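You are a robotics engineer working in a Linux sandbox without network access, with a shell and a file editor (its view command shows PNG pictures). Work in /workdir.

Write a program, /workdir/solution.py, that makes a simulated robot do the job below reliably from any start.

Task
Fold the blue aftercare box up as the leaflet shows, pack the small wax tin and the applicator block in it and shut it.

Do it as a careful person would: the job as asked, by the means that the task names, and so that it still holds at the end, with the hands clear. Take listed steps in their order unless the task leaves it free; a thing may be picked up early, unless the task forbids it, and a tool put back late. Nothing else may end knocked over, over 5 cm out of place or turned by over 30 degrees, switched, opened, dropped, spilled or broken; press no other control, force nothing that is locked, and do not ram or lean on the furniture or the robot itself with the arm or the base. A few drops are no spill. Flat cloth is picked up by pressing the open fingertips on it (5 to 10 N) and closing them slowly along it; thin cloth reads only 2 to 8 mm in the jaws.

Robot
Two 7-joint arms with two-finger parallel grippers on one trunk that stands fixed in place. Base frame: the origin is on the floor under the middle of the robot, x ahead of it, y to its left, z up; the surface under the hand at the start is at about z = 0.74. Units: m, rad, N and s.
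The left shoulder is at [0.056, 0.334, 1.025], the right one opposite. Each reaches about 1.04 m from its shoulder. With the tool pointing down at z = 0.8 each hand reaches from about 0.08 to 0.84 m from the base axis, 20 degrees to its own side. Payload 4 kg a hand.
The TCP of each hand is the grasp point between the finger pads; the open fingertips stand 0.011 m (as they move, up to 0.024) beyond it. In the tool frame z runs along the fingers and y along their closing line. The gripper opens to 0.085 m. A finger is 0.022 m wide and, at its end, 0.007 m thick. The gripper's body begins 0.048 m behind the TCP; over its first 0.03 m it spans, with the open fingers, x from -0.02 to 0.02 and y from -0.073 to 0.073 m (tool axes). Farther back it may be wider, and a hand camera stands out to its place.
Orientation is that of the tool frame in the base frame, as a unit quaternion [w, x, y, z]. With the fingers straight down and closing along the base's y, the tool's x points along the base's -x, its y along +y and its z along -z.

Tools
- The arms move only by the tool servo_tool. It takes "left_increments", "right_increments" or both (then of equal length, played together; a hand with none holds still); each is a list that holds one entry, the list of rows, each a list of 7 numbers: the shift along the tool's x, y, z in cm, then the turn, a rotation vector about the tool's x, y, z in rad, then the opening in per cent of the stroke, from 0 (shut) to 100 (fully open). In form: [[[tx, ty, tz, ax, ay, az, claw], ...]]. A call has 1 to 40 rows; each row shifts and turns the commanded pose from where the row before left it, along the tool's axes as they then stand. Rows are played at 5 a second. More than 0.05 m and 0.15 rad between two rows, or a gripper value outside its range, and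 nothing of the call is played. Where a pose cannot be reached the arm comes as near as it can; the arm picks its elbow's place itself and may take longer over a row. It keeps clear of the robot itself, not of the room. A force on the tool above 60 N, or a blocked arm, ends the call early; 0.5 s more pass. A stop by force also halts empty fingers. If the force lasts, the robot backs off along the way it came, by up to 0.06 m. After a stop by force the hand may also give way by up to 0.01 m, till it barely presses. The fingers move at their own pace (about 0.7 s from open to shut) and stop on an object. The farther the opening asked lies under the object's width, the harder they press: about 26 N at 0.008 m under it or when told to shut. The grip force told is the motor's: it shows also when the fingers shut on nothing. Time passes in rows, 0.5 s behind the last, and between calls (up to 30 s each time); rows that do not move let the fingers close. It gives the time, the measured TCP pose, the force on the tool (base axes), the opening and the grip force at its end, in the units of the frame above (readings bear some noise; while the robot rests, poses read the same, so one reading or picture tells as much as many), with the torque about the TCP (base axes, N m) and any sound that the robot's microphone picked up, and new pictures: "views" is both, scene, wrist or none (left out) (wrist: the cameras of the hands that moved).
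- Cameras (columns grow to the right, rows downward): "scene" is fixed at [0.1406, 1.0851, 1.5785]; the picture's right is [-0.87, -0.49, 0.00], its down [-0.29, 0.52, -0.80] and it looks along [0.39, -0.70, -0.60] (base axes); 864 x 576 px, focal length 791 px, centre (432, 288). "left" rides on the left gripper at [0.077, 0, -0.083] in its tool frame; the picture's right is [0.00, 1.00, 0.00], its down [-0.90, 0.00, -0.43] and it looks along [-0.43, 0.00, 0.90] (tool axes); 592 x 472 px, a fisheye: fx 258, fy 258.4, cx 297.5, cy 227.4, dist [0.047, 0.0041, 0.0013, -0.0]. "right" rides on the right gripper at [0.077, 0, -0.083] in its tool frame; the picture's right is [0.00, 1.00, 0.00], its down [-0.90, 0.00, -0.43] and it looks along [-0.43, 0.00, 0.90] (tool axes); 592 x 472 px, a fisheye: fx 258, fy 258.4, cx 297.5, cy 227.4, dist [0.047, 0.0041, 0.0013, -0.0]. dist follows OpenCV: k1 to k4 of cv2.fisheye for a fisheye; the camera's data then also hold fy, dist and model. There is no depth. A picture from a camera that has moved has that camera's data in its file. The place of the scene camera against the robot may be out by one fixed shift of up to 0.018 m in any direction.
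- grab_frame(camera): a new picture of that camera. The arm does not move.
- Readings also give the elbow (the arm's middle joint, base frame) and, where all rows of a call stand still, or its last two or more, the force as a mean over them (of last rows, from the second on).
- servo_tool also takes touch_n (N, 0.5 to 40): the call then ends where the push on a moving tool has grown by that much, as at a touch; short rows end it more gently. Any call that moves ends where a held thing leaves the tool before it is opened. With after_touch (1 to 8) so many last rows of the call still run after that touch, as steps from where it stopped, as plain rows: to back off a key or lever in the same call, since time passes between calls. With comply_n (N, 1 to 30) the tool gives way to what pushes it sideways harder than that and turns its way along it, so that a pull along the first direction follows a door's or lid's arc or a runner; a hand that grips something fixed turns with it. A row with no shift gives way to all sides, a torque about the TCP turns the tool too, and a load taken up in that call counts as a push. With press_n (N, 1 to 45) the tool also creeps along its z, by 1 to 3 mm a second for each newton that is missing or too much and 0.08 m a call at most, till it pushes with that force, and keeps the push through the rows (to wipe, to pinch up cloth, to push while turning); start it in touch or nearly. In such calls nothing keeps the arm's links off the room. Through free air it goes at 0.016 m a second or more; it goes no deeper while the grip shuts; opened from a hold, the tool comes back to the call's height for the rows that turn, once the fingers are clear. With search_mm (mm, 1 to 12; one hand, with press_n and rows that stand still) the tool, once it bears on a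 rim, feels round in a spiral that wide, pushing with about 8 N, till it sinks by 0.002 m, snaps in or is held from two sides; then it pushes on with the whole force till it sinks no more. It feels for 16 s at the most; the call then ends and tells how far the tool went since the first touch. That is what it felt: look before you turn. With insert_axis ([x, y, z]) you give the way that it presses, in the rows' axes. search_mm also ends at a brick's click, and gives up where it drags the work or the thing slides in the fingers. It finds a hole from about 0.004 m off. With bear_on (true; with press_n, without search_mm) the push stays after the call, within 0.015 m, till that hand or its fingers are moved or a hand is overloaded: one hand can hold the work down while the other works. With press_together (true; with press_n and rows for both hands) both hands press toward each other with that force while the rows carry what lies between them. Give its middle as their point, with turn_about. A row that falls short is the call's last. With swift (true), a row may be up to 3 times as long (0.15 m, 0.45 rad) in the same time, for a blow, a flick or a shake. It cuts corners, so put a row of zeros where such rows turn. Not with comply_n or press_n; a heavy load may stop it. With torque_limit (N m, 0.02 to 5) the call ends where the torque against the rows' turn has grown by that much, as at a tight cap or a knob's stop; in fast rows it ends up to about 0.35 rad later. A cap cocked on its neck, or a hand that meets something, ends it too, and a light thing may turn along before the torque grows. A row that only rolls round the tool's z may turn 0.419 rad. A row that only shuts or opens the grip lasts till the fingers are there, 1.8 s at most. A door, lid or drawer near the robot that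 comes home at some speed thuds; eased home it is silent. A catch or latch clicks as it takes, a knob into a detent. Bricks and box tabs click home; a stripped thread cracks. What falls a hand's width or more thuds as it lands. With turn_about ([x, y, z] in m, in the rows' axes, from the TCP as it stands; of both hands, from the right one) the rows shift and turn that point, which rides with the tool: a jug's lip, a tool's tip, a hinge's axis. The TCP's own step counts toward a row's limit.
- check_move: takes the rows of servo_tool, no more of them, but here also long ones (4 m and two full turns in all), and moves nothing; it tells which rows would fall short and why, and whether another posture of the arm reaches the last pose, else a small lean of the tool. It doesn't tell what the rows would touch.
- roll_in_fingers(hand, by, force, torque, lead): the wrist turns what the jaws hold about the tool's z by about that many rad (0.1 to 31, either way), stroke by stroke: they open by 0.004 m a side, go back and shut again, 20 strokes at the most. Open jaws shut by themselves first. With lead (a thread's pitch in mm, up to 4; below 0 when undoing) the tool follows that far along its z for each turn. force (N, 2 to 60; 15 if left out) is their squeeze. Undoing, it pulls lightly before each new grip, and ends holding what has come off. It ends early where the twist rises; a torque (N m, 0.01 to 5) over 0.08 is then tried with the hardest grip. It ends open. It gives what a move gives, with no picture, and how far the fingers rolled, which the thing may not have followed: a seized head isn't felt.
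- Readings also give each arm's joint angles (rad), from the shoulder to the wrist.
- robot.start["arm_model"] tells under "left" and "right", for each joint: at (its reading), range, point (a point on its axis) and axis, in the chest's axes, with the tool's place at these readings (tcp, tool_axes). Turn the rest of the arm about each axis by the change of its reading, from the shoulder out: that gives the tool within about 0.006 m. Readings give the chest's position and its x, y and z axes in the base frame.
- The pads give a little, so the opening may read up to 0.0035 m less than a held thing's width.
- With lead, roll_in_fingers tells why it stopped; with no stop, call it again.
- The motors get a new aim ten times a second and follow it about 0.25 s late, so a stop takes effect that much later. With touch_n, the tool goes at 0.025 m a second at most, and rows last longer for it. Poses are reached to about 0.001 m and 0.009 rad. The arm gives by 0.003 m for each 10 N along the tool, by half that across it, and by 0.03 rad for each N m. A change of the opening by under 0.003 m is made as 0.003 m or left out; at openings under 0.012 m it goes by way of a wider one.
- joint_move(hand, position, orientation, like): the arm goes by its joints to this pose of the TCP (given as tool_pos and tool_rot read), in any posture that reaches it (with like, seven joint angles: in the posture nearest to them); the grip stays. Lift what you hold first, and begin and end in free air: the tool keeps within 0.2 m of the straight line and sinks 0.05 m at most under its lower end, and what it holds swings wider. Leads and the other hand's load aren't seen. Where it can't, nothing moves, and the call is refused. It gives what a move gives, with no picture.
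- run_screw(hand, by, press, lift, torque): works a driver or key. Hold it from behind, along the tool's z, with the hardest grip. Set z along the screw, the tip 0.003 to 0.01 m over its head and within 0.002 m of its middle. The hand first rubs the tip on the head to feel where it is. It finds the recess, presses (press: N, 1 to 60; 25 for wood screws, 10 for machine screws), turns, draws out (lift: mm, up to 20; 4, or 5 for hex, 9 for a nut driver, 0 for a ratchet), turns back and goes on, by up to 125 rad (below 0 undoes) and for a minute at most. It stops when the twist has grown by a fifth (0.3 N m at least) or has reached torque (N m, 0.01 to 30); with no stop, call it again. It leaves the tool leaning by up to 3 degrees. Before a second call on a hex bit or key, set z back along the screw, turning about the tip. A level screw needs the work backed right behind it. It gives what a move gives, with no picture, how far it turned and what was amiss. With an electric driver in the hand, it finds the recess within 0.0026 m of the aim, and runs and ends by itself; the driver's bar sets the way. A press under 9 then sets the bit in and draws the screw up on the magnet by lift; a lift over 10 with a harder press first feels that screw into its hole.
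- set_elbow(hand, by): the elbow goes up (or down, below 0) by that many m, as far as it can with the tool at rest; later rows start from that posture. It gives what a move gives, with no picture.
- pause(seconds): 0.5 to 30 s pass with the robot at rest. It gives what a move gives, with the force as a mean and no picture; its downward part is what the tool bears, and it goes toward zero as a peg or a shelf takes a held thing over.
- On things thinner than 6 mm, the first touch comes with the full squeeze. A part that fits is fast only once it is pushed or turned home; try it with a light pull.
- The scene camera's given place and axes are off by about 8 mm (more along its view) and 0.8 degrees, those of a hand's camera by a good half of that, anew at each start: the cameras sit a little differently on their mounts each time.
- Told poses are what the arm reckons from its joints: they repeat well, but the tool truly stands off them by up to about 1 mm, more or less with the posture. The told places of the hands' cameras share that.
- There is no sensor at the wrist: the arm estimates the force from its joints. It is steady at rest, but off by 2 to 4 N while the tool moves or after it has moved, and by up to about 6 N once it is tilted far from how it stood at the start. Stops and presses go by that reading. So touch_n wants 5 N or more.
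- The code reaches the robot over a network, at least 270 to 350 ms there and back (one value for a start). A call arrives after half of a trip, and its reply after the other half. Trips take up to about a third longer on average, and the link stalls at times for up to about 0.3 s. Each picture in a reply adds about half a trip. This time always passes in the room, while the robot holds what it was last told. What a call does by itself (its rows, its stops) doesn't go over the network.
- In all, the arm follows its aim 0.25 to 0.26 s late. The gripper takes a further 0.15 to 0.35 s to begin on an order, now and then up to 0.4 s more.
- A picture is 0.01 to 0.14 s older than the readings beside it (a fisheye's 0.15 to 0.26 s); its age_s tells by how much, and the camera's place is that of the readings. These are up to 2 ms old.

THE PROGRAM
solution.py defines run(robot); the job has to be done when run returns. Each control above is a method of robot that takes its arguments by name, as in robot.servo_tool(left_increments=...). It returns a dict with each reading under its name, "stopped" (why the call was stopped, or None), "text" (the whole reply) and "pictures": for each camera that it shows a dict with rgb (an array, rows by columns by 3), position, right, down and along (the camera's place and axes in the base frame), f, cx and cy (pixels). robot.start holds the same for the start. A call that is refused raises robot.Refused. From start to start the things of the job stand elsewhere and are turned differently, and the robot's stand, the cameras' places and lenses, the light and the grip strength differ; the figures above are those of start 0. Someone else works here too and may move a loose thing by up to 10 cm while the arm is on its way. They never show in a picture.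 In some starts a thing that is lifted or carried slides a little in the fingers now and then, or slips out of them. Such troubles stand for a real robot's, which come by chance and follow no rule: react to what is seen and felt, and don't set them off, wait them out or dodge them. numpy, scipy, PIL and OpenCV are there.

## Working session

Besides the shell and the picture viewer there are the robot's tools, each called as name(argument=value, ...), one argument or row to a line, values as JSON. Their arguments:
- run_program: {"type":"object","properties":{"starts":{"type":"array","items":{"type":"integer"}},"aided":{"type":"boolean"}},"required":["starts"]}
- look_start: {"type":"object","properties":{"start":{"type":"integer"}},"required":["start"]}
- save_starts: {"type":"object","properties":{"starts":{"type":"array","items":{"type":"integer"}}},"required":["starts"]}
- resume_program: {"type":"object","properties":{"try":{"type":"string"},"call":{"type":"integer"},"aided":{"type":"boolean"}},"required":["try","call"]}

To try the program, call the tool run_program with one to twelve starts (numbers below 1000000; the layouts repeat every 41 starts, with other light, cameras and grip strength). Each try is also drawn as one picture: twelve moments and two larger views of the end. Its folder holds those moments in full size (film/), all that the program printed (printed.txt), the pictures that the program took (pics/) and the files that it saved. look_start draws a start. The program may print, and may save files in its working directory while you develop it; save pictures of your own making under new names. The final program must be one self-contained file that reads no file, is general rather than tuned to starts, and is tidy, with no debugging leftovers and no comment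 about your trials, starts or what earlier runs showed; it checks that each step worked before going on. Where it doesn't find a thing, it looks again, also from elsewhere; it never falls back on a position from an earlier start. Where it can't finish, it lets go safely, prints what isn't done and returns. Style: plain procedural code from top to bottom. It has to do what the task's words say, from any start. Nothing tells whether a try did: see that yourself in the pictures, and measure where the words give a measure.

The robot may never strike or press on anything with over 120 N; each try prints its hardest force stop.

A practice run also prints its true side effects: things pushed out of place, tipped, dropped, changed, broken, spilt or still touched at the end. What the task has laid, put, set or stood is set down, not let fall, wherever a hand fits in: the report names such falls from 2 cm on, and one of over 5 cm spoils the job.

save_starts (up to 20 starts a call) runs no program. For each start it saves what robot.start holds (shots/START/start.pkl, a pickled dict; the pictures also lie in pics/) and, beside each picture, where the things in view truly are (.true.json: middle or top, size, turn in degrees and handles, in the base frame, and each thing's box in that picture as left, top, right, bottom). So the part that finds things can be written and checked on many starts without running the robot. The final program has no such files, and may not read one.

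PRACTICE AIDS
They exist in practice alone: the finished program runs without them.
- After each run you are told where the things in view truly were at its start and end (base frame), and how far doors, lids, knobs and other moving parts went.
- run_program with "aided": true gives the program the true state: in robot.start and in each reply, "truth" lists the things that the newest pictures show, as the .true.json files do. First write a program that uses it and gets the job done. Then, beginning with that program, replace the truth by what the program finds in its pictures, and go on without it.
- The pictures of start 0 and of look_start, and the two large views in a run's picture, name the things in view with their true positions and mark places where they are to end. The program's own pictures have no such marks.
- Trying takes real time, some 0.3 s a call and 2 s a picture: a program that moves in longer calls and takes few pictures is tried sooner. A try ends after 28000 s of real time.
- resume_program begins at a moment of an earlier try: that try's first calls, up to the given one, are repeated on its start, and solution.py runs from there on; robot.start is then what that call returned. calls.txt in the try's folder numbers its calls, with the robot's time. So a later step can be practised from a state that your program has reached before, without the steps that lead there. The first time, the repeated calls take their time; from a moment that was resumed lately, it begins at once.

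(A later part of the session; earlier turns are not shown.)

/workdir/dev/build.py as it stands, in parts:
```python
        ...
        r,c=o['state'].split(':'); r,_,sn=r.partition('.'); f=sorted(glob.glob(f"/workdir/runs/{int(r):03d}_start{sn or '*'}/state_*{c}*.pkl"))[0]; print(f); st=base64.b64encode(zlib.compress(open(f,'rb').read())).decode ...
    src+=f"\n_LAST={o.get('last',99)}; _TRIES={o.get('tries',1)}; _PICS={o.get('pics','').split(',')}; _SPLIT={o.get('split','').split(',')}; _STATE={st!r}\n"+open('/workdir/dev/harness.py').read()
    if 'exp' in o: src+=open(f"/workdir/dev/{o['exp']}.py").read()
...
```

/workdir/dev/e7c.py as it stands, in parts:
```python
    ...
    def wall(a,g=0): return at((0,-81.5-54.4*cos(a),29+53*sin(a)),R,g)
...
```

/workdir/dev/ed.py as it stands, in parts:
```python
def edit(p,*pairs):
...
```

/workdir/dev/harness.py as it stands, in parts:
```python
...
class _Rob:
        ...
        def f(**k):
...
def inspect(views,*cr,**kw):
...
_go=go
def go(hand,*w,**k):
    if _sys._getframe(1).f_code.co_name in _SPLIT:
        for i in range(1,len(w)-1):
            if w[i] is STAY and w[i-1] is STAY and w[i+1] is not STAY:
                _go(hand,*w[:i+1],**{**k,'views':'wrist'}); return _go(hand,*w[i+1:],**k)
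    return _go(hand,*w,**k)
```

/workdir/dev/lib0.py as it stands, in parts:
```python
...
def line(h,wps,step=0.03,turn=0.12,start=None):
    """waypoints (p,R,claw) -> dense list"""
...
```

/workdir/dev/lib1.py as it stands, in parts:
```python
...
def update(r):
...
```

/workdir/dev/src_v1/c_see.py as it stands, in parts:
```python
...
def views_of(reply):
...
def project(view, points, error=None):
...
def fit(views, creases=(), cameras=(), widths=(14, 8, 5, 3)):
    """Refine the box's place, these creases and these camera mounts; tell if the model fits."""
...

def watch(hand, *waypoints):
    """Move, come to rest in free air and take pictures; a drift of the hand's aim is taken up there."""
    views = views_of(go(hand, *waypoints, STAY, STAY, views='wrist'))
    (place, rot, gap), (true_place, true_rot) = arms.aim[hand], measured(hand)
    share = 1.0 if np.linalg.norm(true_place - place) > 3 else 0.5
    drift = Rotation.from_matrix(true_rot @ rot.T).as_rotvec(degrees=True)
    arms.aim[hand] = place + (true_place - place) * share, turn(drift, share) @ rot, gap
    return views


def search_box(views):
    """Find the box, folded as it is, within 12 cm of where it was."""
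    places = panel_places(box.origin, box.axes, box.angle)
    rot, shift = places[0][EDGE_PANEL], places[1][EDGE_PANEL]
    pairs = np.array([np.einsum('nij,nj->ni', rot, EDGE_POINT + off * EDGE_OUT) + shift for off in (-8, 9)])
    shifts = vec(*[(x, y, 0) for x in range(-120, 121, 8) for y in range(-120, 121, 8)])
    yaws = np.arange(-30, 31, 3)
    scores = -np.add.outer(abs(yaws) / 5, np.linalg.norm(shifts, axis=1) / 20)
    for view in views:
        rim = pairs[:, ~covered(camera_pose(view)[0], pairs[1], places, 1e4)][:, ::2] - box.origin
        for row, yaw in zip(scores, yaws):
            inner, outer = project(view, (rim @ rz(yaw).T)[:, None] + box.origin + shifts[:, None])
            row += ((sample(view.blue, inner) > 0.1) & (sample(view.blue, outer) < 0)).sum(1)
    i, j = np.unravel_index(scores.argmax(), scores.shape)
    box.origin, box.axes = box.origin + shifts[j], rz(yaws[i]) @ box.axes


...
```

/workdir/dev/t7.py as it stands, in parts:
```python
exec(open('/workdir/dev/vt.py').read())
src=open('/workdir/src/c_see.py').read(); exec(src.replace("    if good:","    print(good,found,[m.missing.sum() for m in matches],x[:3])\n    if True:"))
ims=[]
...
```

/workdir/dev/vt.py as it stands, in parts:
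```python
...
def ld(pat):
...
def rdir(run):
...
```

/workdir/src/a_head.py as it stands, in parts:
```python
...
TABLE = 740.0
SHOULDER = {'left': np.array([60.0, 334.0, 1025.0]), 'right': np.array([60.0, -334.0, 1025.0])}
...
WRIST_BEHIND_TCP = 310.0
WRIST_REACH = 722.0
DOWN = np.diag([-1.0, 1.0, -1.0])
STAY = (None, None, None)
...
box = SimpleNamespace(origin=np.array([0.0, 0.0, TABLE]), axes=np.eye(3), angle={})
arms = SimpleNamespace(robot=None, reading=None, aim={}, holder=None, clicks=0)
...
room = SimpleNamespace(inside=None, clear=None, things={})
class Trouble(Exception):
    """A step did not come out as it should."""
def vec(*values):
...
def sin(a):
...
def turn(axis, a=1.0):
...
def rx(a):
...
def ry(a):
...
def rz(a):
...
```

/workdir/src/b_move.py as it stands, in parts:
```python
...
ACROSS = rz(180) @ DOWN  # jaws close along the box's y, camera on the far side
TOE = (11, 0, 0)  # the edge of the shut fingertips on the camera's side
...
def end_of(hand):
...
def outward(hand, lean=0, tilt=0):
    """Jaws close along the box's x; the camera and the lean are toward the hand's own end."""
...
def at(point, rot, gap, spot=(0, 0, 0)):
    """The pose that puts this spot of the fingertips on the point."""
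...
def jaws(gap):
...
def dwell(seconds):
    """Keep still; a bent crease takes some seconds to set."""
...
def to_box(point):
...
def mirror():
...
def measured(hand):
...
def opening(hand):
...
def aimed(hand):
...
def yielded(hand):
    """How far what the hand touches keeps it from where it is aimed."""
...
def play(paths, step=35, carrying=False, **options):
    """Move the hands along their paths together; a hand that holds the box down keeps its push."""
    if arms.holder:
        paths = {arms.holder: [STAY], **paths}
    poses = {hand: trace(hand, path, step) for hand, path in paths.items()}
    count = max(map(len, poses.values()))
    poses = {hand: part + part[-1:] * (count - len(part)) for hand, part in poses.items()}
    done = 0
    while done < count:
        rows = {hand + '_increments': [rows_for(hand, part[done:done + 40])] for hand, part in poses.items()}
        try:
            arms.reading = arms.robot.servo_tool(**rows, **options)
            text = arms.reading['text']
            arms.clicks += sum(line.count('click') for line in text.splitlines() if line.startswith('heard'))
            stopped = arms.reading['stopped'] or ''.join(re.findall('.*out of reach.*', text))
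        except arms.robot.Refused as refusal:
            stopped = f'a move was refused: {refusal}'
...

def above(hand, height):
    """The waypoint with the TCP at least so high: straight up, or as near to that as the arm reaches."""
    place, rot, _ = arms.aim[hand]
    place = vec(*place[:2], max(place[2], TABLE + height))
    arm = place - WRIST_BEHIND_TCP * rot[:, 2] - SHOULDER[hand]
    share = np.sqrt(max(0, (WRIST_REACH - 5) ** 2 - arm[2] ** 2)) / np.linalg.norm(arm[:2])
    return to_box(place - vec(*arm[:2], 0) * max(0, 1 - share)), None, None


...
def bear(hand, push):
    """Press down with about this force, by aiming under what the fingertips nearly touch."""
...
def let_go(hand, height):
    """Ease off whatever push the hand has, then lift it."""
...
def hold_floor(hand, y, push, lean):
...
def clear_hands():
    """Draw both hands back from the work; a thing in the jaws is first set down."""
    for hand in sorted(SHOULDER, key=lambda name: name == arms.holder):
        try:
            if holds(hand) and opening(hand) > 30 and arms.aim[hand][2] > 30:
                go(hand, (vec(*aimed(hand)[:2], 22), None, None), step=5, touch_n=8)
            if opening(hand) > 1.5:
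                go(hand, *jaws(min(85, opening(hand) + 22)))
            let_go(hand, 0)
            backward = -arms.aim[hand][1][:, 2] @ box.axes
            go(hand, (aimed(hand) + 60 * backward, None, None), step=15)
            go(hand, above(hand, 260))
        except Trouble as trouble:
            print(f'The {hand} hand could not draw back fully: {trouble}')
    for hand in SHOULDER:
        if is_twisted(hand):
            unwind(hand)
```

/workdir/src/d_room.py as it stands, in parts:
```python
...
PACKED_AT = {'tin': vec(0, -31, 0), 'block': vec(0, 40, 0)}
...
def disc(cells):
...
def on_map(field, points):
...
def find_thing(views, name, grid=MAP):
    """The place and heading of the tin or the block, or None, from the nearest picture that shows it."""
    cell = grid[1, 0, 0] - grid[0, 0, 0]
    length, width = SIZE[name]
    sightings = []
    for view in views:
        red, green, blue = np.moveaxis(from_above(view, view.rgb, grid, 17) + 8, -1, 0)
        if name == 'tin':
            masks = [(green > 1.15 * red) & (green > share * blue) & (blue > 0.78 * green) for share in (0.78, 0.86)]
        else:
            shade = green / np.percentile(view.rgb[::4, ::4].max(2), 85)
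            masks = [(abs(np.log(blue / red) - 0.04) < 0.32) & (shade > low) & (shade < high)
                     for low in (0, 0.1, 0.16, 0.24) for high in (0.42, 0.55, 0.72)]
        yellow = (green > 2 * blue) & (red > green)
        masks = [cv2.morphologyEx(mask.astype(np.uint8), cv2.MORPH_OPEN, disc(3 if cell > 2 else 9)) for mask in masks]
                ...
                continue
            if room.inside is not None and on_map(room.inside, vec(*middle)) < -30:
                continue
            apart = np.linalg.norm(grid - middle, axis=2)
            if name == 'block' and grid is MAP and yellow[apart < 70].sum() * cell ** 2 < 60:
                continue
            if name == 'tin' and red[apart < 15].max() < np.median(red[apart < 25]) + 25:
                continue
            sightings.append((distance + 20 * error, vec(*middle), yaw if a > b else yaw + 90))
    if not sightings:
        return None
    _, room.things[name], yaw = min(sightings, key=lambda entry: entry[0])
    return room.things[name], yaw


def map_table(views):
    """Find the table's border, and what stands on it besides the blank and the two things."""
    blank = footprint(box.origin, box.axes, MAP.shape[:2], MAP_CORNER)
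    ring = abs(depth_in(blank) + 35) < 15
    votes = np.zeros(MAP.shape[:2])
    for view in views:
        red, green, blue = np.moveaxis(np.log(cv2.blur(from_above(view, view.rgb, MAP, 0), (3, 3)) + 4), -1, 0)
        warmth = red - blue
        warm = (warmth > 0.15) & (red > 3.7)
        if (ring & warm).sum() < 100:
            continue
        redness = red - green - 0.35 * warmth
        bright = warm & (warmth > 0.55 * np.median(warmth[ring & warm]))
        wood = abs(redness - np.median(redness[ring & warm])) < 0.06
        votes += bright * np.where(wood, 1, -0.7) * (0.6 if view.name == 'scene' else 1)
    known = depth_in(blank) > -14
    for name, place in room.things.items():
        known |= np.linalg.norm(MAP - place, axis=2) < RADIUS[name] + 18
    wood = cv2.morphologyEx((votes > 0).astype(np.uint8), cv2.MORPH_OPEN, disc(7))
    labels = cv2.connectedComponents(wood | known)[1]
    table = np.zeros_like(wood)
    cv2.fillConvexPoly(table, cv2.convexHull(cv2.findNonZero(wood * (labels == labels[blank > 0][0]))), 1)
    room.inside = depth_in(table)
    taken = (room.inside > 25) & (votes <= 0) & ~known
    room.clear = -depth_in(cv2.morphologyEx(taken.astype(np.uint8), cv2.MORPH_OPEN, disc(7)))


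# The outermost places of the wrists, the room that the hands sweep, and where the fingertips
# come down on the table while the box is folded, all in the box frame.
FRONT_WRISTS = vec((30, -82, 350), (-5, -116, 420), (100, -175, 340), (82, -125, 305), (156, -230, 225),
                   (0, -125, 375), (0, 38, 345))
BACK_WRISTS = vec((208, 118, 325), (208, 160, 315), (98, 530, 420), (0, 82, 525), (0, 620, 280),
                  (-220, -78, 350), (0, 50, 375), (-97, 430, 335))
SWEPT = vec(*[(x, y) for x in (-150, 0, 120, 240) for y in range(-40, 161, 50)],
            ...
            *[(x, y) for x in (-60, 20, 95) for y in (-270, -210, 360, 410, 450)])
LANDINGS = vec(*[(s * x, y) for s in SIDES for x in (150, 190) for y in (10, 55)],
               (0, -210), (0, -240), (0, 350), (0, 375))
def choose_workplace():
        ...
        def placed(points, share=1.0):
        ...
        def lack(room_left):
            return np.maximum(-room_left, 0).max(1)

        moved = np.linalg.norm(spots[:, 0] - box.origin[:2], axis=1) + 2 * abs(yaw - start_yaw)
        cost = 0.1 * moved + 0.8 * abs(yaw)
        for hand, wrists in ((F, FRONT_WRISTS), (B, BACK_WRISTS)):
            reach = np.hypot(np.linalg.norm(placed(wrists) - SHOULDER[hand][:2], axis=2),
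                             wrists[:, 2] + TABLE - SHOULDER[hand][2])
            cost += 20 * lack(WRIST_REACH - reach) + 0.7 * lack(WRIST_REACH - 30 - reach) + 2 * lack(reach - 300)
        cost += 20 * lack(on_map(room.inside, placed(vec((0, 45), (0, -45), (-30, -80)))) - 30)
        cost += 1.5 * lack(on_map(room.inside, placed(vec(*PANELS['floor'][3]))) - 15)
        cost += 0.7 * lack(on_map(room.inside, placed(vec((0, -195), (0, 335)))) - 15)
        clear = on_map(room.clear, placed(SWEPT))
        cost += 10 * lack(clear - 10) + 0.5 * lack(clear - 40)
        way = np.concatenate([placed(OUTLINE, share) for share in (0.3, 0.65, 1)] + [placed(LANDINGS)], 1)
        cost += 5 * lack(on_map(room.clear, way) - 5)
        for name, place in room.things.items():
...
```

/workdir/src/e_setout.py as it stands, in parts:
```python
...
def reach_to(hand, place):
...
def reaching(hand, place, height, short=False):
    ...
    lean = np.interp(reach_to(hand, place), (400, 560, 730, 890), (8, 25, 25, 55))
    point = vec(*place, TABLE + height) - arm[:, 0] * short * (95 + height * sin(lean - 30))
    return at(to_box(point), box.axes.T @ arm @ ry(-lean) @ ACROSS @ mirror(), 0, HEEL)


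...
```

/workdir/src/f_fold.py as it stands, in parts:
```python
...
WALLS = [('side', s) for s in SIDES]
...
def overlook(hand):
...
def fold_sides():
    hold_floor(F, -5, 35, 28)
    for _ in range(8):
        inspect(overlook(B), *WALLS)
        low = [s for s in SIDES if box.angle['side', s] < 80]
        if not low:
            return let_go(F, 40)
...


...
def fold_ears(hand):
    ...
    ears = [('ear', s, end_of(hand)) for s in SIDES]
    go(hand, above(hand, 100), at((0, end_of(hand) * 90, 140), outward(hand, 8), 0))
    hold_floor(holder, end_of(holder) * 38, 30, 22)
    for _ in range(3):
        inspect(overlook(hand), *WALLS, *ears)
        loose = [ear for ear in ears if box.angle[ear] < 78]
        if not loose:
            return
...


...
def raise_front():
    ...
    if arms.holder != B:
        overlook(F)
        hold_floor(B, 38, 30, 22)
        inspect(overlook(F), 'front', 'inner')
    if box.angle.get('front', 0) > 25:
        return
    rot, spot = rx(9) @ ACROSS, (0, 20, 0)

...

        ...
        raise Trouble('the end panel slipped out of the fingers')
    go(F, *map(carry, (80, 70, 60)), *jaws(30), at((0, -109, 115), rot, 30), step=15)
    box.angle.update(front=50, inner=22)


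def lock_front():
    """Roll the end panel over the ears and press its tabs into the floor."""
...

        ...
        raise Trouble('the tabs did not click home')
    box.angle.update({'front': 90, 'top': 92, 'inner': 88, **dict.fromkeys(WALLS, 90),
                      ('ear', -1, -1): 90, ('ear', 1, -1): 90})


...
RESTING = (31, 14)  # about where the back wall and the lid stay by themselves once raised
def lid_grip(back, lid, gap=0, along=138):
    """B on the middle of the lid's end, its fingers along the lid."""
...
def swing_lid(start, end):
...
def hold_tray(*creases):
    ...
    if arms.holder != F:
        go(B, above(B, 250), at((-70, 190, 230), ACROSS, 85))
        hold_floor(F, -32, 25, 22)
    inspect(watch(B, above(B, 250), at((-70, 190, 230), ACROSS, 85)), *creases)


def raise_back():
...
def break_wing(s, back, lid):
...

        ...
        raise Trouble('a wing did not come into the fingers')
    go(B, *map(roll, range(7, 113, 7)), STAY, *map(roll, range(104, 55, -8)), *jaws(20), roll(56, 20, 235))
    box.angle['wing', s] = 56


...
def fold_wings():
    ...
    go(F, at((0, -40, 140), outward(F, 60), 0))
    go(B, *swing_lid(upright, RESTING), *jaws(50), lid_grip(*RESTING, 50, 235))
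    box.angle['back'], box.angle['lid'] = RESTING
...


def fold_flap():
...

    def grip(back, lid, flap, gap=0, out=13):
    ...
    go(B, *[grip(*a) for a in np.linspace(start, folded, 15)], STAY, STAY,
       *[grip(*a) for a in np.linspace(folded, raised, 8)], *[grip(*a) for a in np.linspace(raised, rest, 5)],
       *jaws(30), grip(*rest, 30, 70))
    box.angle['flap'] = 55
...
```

View /workdir/dev/m.png

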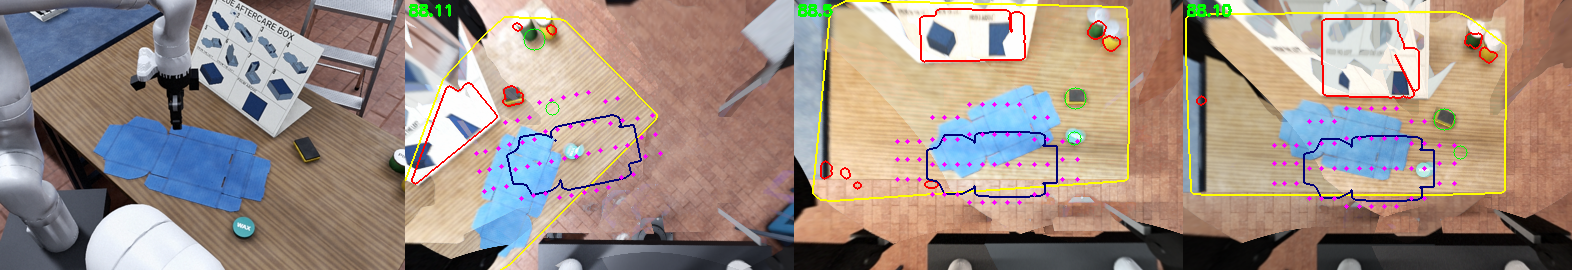

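```bash
cd /workdir && python3 dev/t12.py 88.5 && cat dev/t8.py && cat > dev/t13.py <<'E'
exec(open('dev/vt.py').read())
r=sys.argv[1]
sc=sorted(glob.glob(rdir(r)+'/pics/*scene.png'))[:2]; vs=sum([ld(f"{r}:{f.split('/')[-1][:4]}") for f in sc],[])
for v in vs: print(v.file,v.place,find_thing([v],'block'),project(v,vec(749,566,757)))
E
python3 dev/t13.py 88.11
```

```text
exec(open('dev/vt.py').read())
sys.path.insert(0,'dev'); from geo import truth,pose
for s in range(41):
    T=truth(s); vs=views_of(pickle.load(open(f'shots/{s}/start.pkl','rb'))); c,a=pose(T); t=time.time()
    for k in mount: mount[k]=np.zeros(6)
    room.things={}; ok=find_blank(vs); e=box.origin[:2]-c[:2]*1000; ea=wrap(heading(box.axes[:,1])-90-np.degrees(a))
    o=f"{s} {'' if ok and np.abs(e).max()<7 and abs(ea)<1 else (ok,e,round(ea))}"
    for n,k in(('small wax tin','tin'),('applicator block','block')):
        r=find_thing(vs,k); tc=np.array(T[n]['centre'][:2])*1000
        if r is None or np.abs(r[0]-tc).max()>14: o+=f" {k} {None if r is None else r[0]-tc}"
    print(o,end='|')
print(time.time()-t)
for r,c1,c2 in(('71.0',19,20),('71.13',5,6),('71.27',6,0),('68.21',47,0)):
    v2=insp(r,c2)[0] if c2 else []; vs,d=insp(r,c1); h=vs[0].name
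    inspect(vs,cameras=(h,)); print(r,to_box(np.array(d['T']['blue aftercare box']['centre'])*1000),end=' ')
    if c2: print(fit(vs+v2,cameras=(h,)),fit(v2),to_box(np.array(d['T']['blue aftercare box']['centre'])*1000),mount[h])
000_left.png [ 295.5  524.  1066.5] None [318.9 364.9]
000_right.png [ 298.6    7.6 1142.1] None [504.3 316.9]
000_scene.png [ 413.9  -86.4 1639.4] (array([761.3, 572.8]), 104.03624439239502) [647.1 319.2]
004_left.png [ 469.3  196.5 1115. ] None [164.6 313.2]
004_right.png [ 501.1   23.5 1113.1] None [ 445.9 -167.4]
004_scene.png [ 413.9  -86.4 1639.4] (array([761.3, 572.8]), 104.03624439239502) [647.1 319.2]
```

View /workdir/dev/m.png

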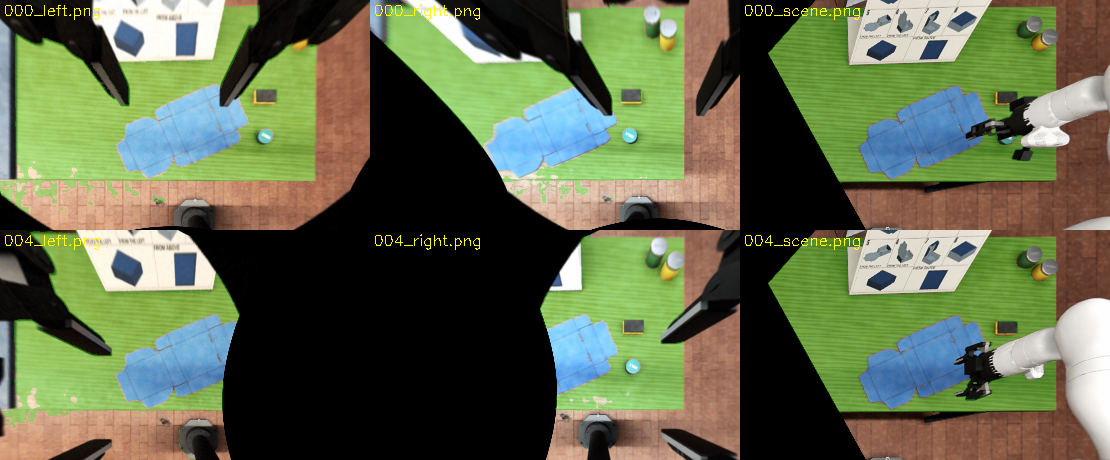

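```bash
cd /workdir && python3 - <<'E'
exec(open('dev/ed.py').read())
edit('b_move.py',(("    done = 0\n    while done < count:","def go(hand"),'''    for first in range(0, count, 40):
        before = dict(arms.aim)
        rows = {hand + '_increments': [rows_for(hand, part[first:first + 40])] for hand, part in poses.items()}
        try:
            arms.reading = arms.robot.servo_tool(**rows, **options)
        except arms.robot.Refused as refusal:
            arms.aim = before
            raise Trouble(f'a move was refused: {refusal}')
        text = arms.reading['text']
        arms.clicks += sum(line.count('click') for line in text.splitlines() if line.startswith('heard'))
        stopped = arms.reading['stopped'] or ''.join(re.findall('.*out of reach.*', text))
        if not stopped:
            continue
        row = re.search(r'row (\\d+)', stopped)
        last = min(count, first + (int(row[1]) if row else 1)) - 1
        for hand, part in poses.items():
            halted = arms.reading['stopped'] or hand + ' hand' in stopped
            arms.aim[hand] = (*measured(hand), part[last][2]) if halted else part[last]
        if 'as was asked' in stopped:
            break
        if carrying or 'left the tool' not in stopped:
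            raise Trouble(stopped)
        rest = {hand: [(to_box(p), box.axes.T @ r @ mirror(), gap) for p, r, gap in part[last:]]
                for hand, part in poses.items()}
        return play(rest, step, **options)
    return arms.reading


'''),
('''def above(hand, height):''','''def true_aim(hand):
    """Stops leave the aim a little off; a hand at rest in free air shows by how much."""
    (place, rot, gap), (true_place, true_rot) = arms.aim[hand], measured(hand)
    share = 1.0 if np.linalg.norm(true_place - place) > 3 else 0.5
    drift = Rotation.from_matrix(true_rot @ rot.T).as_rotvec(degrees=True)
    arms.aim[hand] = place + (true_place - place) * share, turn(drift, share) @ rot, gap


def above(hand, height):'''),
("""            go(hand, above(hand, 260))
        except""","""            go(hand, above(hand, 260), STAY, STAY)
            true_aim(hand)
        except"""))
edit('c_see.py',(("def watch(","def search_box"),'''def watch(hand, *waypoints):
    """Move, come to rest in free air and take pictures."""
    views = views_of(go(hand, *waypoints, STAY, STAY, views='wrist'))
    true_aim(hand)
    return views


'''))
edit('d_room.py',
("""    wood = cv2.morphologyEx((votes > 0).astype(np.uint8), cv2.MORPH_OPEN, disc(7))
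    labels = cv2.connectedComponents(wood | known)[1]
    table = np.zeros_like(wood)
    cv2.fillConvexPoly(table, cv2.convexHull(cv2.findNonZero(wood * (labels == labels[blank > 0][0]))), 1)
""","""    top = cv2.morphologyEx(((votes > 0) | known).astype(np.uint8), cv2.MORPH_OPEN, disc(17))
    labels = cv2.connectedComponents(top)[1]
    table = np.zeros_like(top)
    wood = top * (votes > 0) * (labels == on_map(labels, box.origin[:2]))
    cv2.fillConvexPoly(table, cv2.convexHull(cv2.findNonZero(cv2.morphologyEx(wood, cv2.MORPH_OPEN, disc(7)))), 1)
"""),
("""    sightings = []
    for view in views:
""","""    sightings = {}
    for number, view in enumerate(views):
"""),
("""            sightings.append((distance + 20 * error, vec(*middle), yaw if a > b else yaw + 90))
    if not sightings:
        return None
    _, room.things[name], yaw = min(sightings, key=lambda entry: entry[0])
    return room.things[name], yaw
""","""            sighting = distance + 20 * error, *middle, yaw if a > b else yaw + 90
            sightings[number] = min(sighting, sightings.get(number, sighting))
    if not sightings:
        return None
    doubt, x, y, yaw = np.array(list(sightings.values())).T
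    best = (doubt - 1000 * (np.hypot(x - x[:, None], y - y[:, None]) < 45).sum(1)).argmin()
    best = np.where(np.hypot(x - x[best], y - y[best]) < 45, doubt, np.inf).argmin()
    room.things[name] = vec(x[best], y[best])
    return room.things[name], yaw[best]
"""),
('''or None, from the nearest picture that shows it."""''','''or None: where most pictures agree, as the nearest shows it."""'''),
("(0, -125, 375), (0, 38, 345))","(0, -125, 375))"),
("(0, 50, 375), (-97, 430, 335))","(0, 50, 375), (-97, 430, 335), (-205, 160, 330))"),
("""            cost += 20 * lack(WRIST_REACH - reach) + 0.7 * lack(WRIST_REACH - 30 - reach) + 2 * lack(reach - 300)
        cost += 20 * lack(on_map(room.inside, placed(vec((0, 45), (0, -45), (-30, -80)))) - 30)
""","""            spare = np.minimum(WRIST_REACH - reach, reach - WRIST_NEAREST)
            cost += 40 * lack(spare) + 0.7 * lack(spare - 30)
        cost += 1.5 * lack(WRIST_REACH - 20 - np.linalg.norm(placed(PACKED_AT['block'][None]) - SHOULDER[F][:2], axis=2))
        cost += 20 * lack(on_map(room.inside, placed(PRESSED)) - 15)
"""),
("LANDINGS = vec(","PRESSED = vec((-15, 50), (0, -50), (-52, -77))\nLANDINGS = vec("),
("""# The outermost places of the wrists, the room that the hands sweep, and where the fingertips
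# come down on the table while the box is folded, all in the box frame.""","""# The outermost places of the wrists, the room that the hands sweep, where the fingertips press
# on the card and where they come down beside it while the box is folded, all in the box frame."""))
edit('a_head.py',("WRIST_REACH = 722.0\n","WRIST_NEAREST, WRIST_REACH = 270.0, 722.0\n"))
edit('e_setout.py',("""    point = vec(*place, TABLE + height) - arm[:, 0] * short * (95 + height * sin(lean - 30))
""","""    shortfall = 95 + height * sin(lean - 30) + max(0, reach_to(hand, place) - 1000)
    point = vec(*place, TABLE + height) - arm[:, 0] * short * shortfall
"""))
edit('f_fold.py',
("    go(F, *map(carry, (80, 70, 60)), *jaws(30), at((0, -109, 115), rot, 30), step=15)\n","    go(F, *map(carry, (80, 70, 60)))\n    go(F, *jaws(30), at((0, -109, 115), rot, 30), step=15)\n"),
(", *map(roll, range(104, 55, -8)), *jaws(20), roll(56, 20, 235))",", *map(roll, range(104, 55, -8)))\n    go(B, *jaws(20), roll(56, 20, 235))"),
("    go(B, *swing_lid(upright, RESTING), *jaws(50), lid_grip(*RESTING, 50, 235))","    go(B, *swing_lid(upright, RESTING))\n    go(B, *jaws(50), lid_grip(*RESTING, 50, 235))"),
("""np.linspace(raised, rest, 5)],
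       *jaws(30), grip(*rest, 30, 70))""","""np.linspace(raised, rest, 5)])
    go(B, *jaws(30), grip(*rest, 30, 70))"""),
(("def lock_front():","    box.angle.update({'front': 90, 'top': 92"),'''def roll_over():
    """F rolls the end panel over the ears till it holds the doubled front wall."""
    def roll(front, fold):
        """A fingertip curls up if it is shoved along the card, so it keeps to one spot of the panel."""
        point = vec(25, -81.6, 1.5) + rx(-front) @ (vec(0, -57, 0) + rx(-fold) @ (0, -41, 0))
        gap = 4 + 41 * sin(max(fold, 90))
        return at(point, rx(np.interp(fold, (45, 90, 165), (25, 14, 0))) @ ACROSS, gap, (0, -gap / 2, 0))

    def outer_finger(y, z, lean, gap):
        return at((25, y, z), rx(lean) @ ACROSS, gap, (0, gap / 2, 0))

    rest = np.clip(box.angle.get('top', 0) + box.angle['inner'], 20, 90)
    if rest < 60:
        go(F, above(F, 130), at((25, -180, 130), rx(25) @ ACROSS, 45), roll(25, rest), step=25)
        rise = [roll(front, rest) for front in range(30, 91, 10)]
    else:
        go(F, above(F, 130), outer_finger(-150, 110, 30, 80), outer_finger(-145, 28, 30, 80), step=25)
        rise = [outer_finger(*pose) for pose in np.linspace((-85, 38, 30, 80), (-87, 42, 45, 47), 10)]
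    go(F, *rise, *[roll(90, a) for a in np.arange(rest, 105, 8)],
       *[roll(90, a) for a in (110, 120, 128, 135) for _ in range(3)], at((25, -69, 12), ACROSS, 33), STAY, step=7)
    for _ in range(4):
        go(F, at((25, -73, 11), ACROSS, 24), at((25, -78.4, 11), ACROSS, 9), *jaws(0), STAY, step=3)
        if opening(F) < 13:
            break
        go(F, at((25, opening(F) / 2 - 84, 11), ACROSS, opening(F) + 6), *dwell(1), step=3)
    if not 7 < opening(F) < 13:
        raise Trouble('the end panel did not roll over')


def press_tabs():
    """B presses on the top of the doubled wall while F eases its grip, so that the tabs find their slots."""
    press = rz(-45) @ ry(-35) @ DOWN
    let_go(B, 90)
    go(B, at((-70, 30, 120), press, 0))
    arms.clicks = 0
    for push in (42, 46, 50, 54):
        fit(watch(B, at((-75, -55, 100), press, 0)), widths=(8, 5, 3))
        go(B, at((-52, -75.5, 62), press, 0, TOE))
        bear(B, push)
        on_top = (aimed(B) + yielded(B))[2] > 75
        for gap in (14, 0, 14, 0):
            if on_top and arms.clicks < 2:
                go(F, *jaws(gap))
        let_go(B, 95)
        if arms.clicks >= 2:
            break
    go(F, *jaws(30), above(F, 110), step=15)
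    go(B, at((-75, -55, 100), press, 0), at((-70, 120, 170), press, 40))
    if arms.clicks < 2:
        raise Trouble('the tabs did not click home')


def lock_front():
    if arms.holder != B:
        inspect(overlook(F), *WALLS, 'front', 'inner')
        hold_floor(B, 38, 30, 22)
    try:
        roll_over()
        box.angle.update({'front': 90, 'top': 80, 'inner': 98, **dict.fromkeys(WALLS, 88)})
        press_tabs()
    except Trouble:
        box.angle.update(front=50, top=30, inner=68)
        raise
'''),
("""        overlook(F)
        hold_floor(B, 38, 30, 22)
        inspect(overlook(F), 'front', 'inner')
""","""        inspect(overlook(F), 'front', 'inner')
        hold_floor(B, 38, 30, 22)
"""),
("""    hold_floor(F, -5, 35, 28)
    for _ in range(8):""","""    inspect(overlook(B), *WALLS)
    hold_floor(F, -5, 35, 28)
    for _ in range(8):"""),
("""    go(hand, above(hand, 100), at((0, end_of(hand) * 90, 140), outward(hand, 8), 0))
    hold_floor(holder""","""    inspect(overlook(hand), *WALLS, *ears)
    hold_floor(holder"""),
("""        go(B, above(B, 250), at((-70, 190, 230), ACROSS, 85))
        hold_floor(F, -32, 25, 22)
    inspect(watch(B, above(B, 250), at((-70, 190, 230), ACROSS, 85)), *creases)""","""        inspect(watch(B, above(B, 250), at((-70, 190, 230), ACROSS, 85)), *creases)
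        hold_floor(F, -32, 25, 22)
    inspect(watch(B, above(B, 250), at((-70, 190, 230), ACROSS, 85)), *creases)"""))
h=open('dev/harness.py').read()
h+='''
_rows=rows_for; _W=open('wrists.txt','w')
def rows_for(hand,poses):
    fr=_sys._getframe(1); st=''
    while fr:
        if fr.f_code.co_name=='g': st=fr.f_locals['f'].__name__
        fr=fr.f_back
    for p,r,_ in poses: print(st,'F' if hand==F else 'B',*to_box(p-310*r[:,2]).round().astype(int),file=_W)
    _W.flush(); return _rows(hand,poses)
'''
open('dev/harness.py','w').write(h)
E
sed -i '/^for r,c1,c2/,$d' dev/t8.py; python3 dev/t8.py;  python3 dev/t11.py 88.11 88.5 88.10 88.36
```

```text
0 |1 |2 |3  block None|4 |5 |6 |7 |8  tin [-241.7  171.4]|9 |10 |11 |12 |13  block [ 107.4 -140.2]|14  block None|15 |16 |17 |18  block [ 1. 28.]|19 |20 |21 |22 |23 |24 |25 |26 |27 |28 |29 (True, array([-1. , -8.3]), 0)|30 |31 |32 |33 (True, array([-5.7, -7.2]), 0)|34 (True, array([-7.8, -1.1]), 0)|35 |36 |37 |38 |39 (True, array([-0.3, -7.3]), -1) tin [ -5. -17.]|40 (True, array([-7.3, -7.4]), -1)|1.0124239921569824
88.11 [532. 224.] 0 ['tin'] [711, 720] 67 1.8 tin left [530. 322.] 25 -> [708. 368.]
88.11 [532. 224.] 0 [] [711, 720] 67 1.8 
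88.5 [548. 128.] 0 [] [687, 702] 140 1.8 
88.10 [452. -16.] 4 ['tin'] [575, 631] 92 1.8 tin right [462.  30.] 25 -> [ 636. -168.]
88.10 [484.  32.] -8 [] [561, 682] 124 1.7 
88.36 [548. 128.] 0 ['tin', 'block'] [687, 702] 136 1.8 tin right [542. -36.] 25 -> [ 484. -120.]
88.36 [548. 128.] 0 ['block'] [687, 702] 136 1.8 block right [534.2  55. ] 25 -> [ 652. -120.]
88.36 [548. 128.] 0 [] [687, 702] 136 1.8 
```

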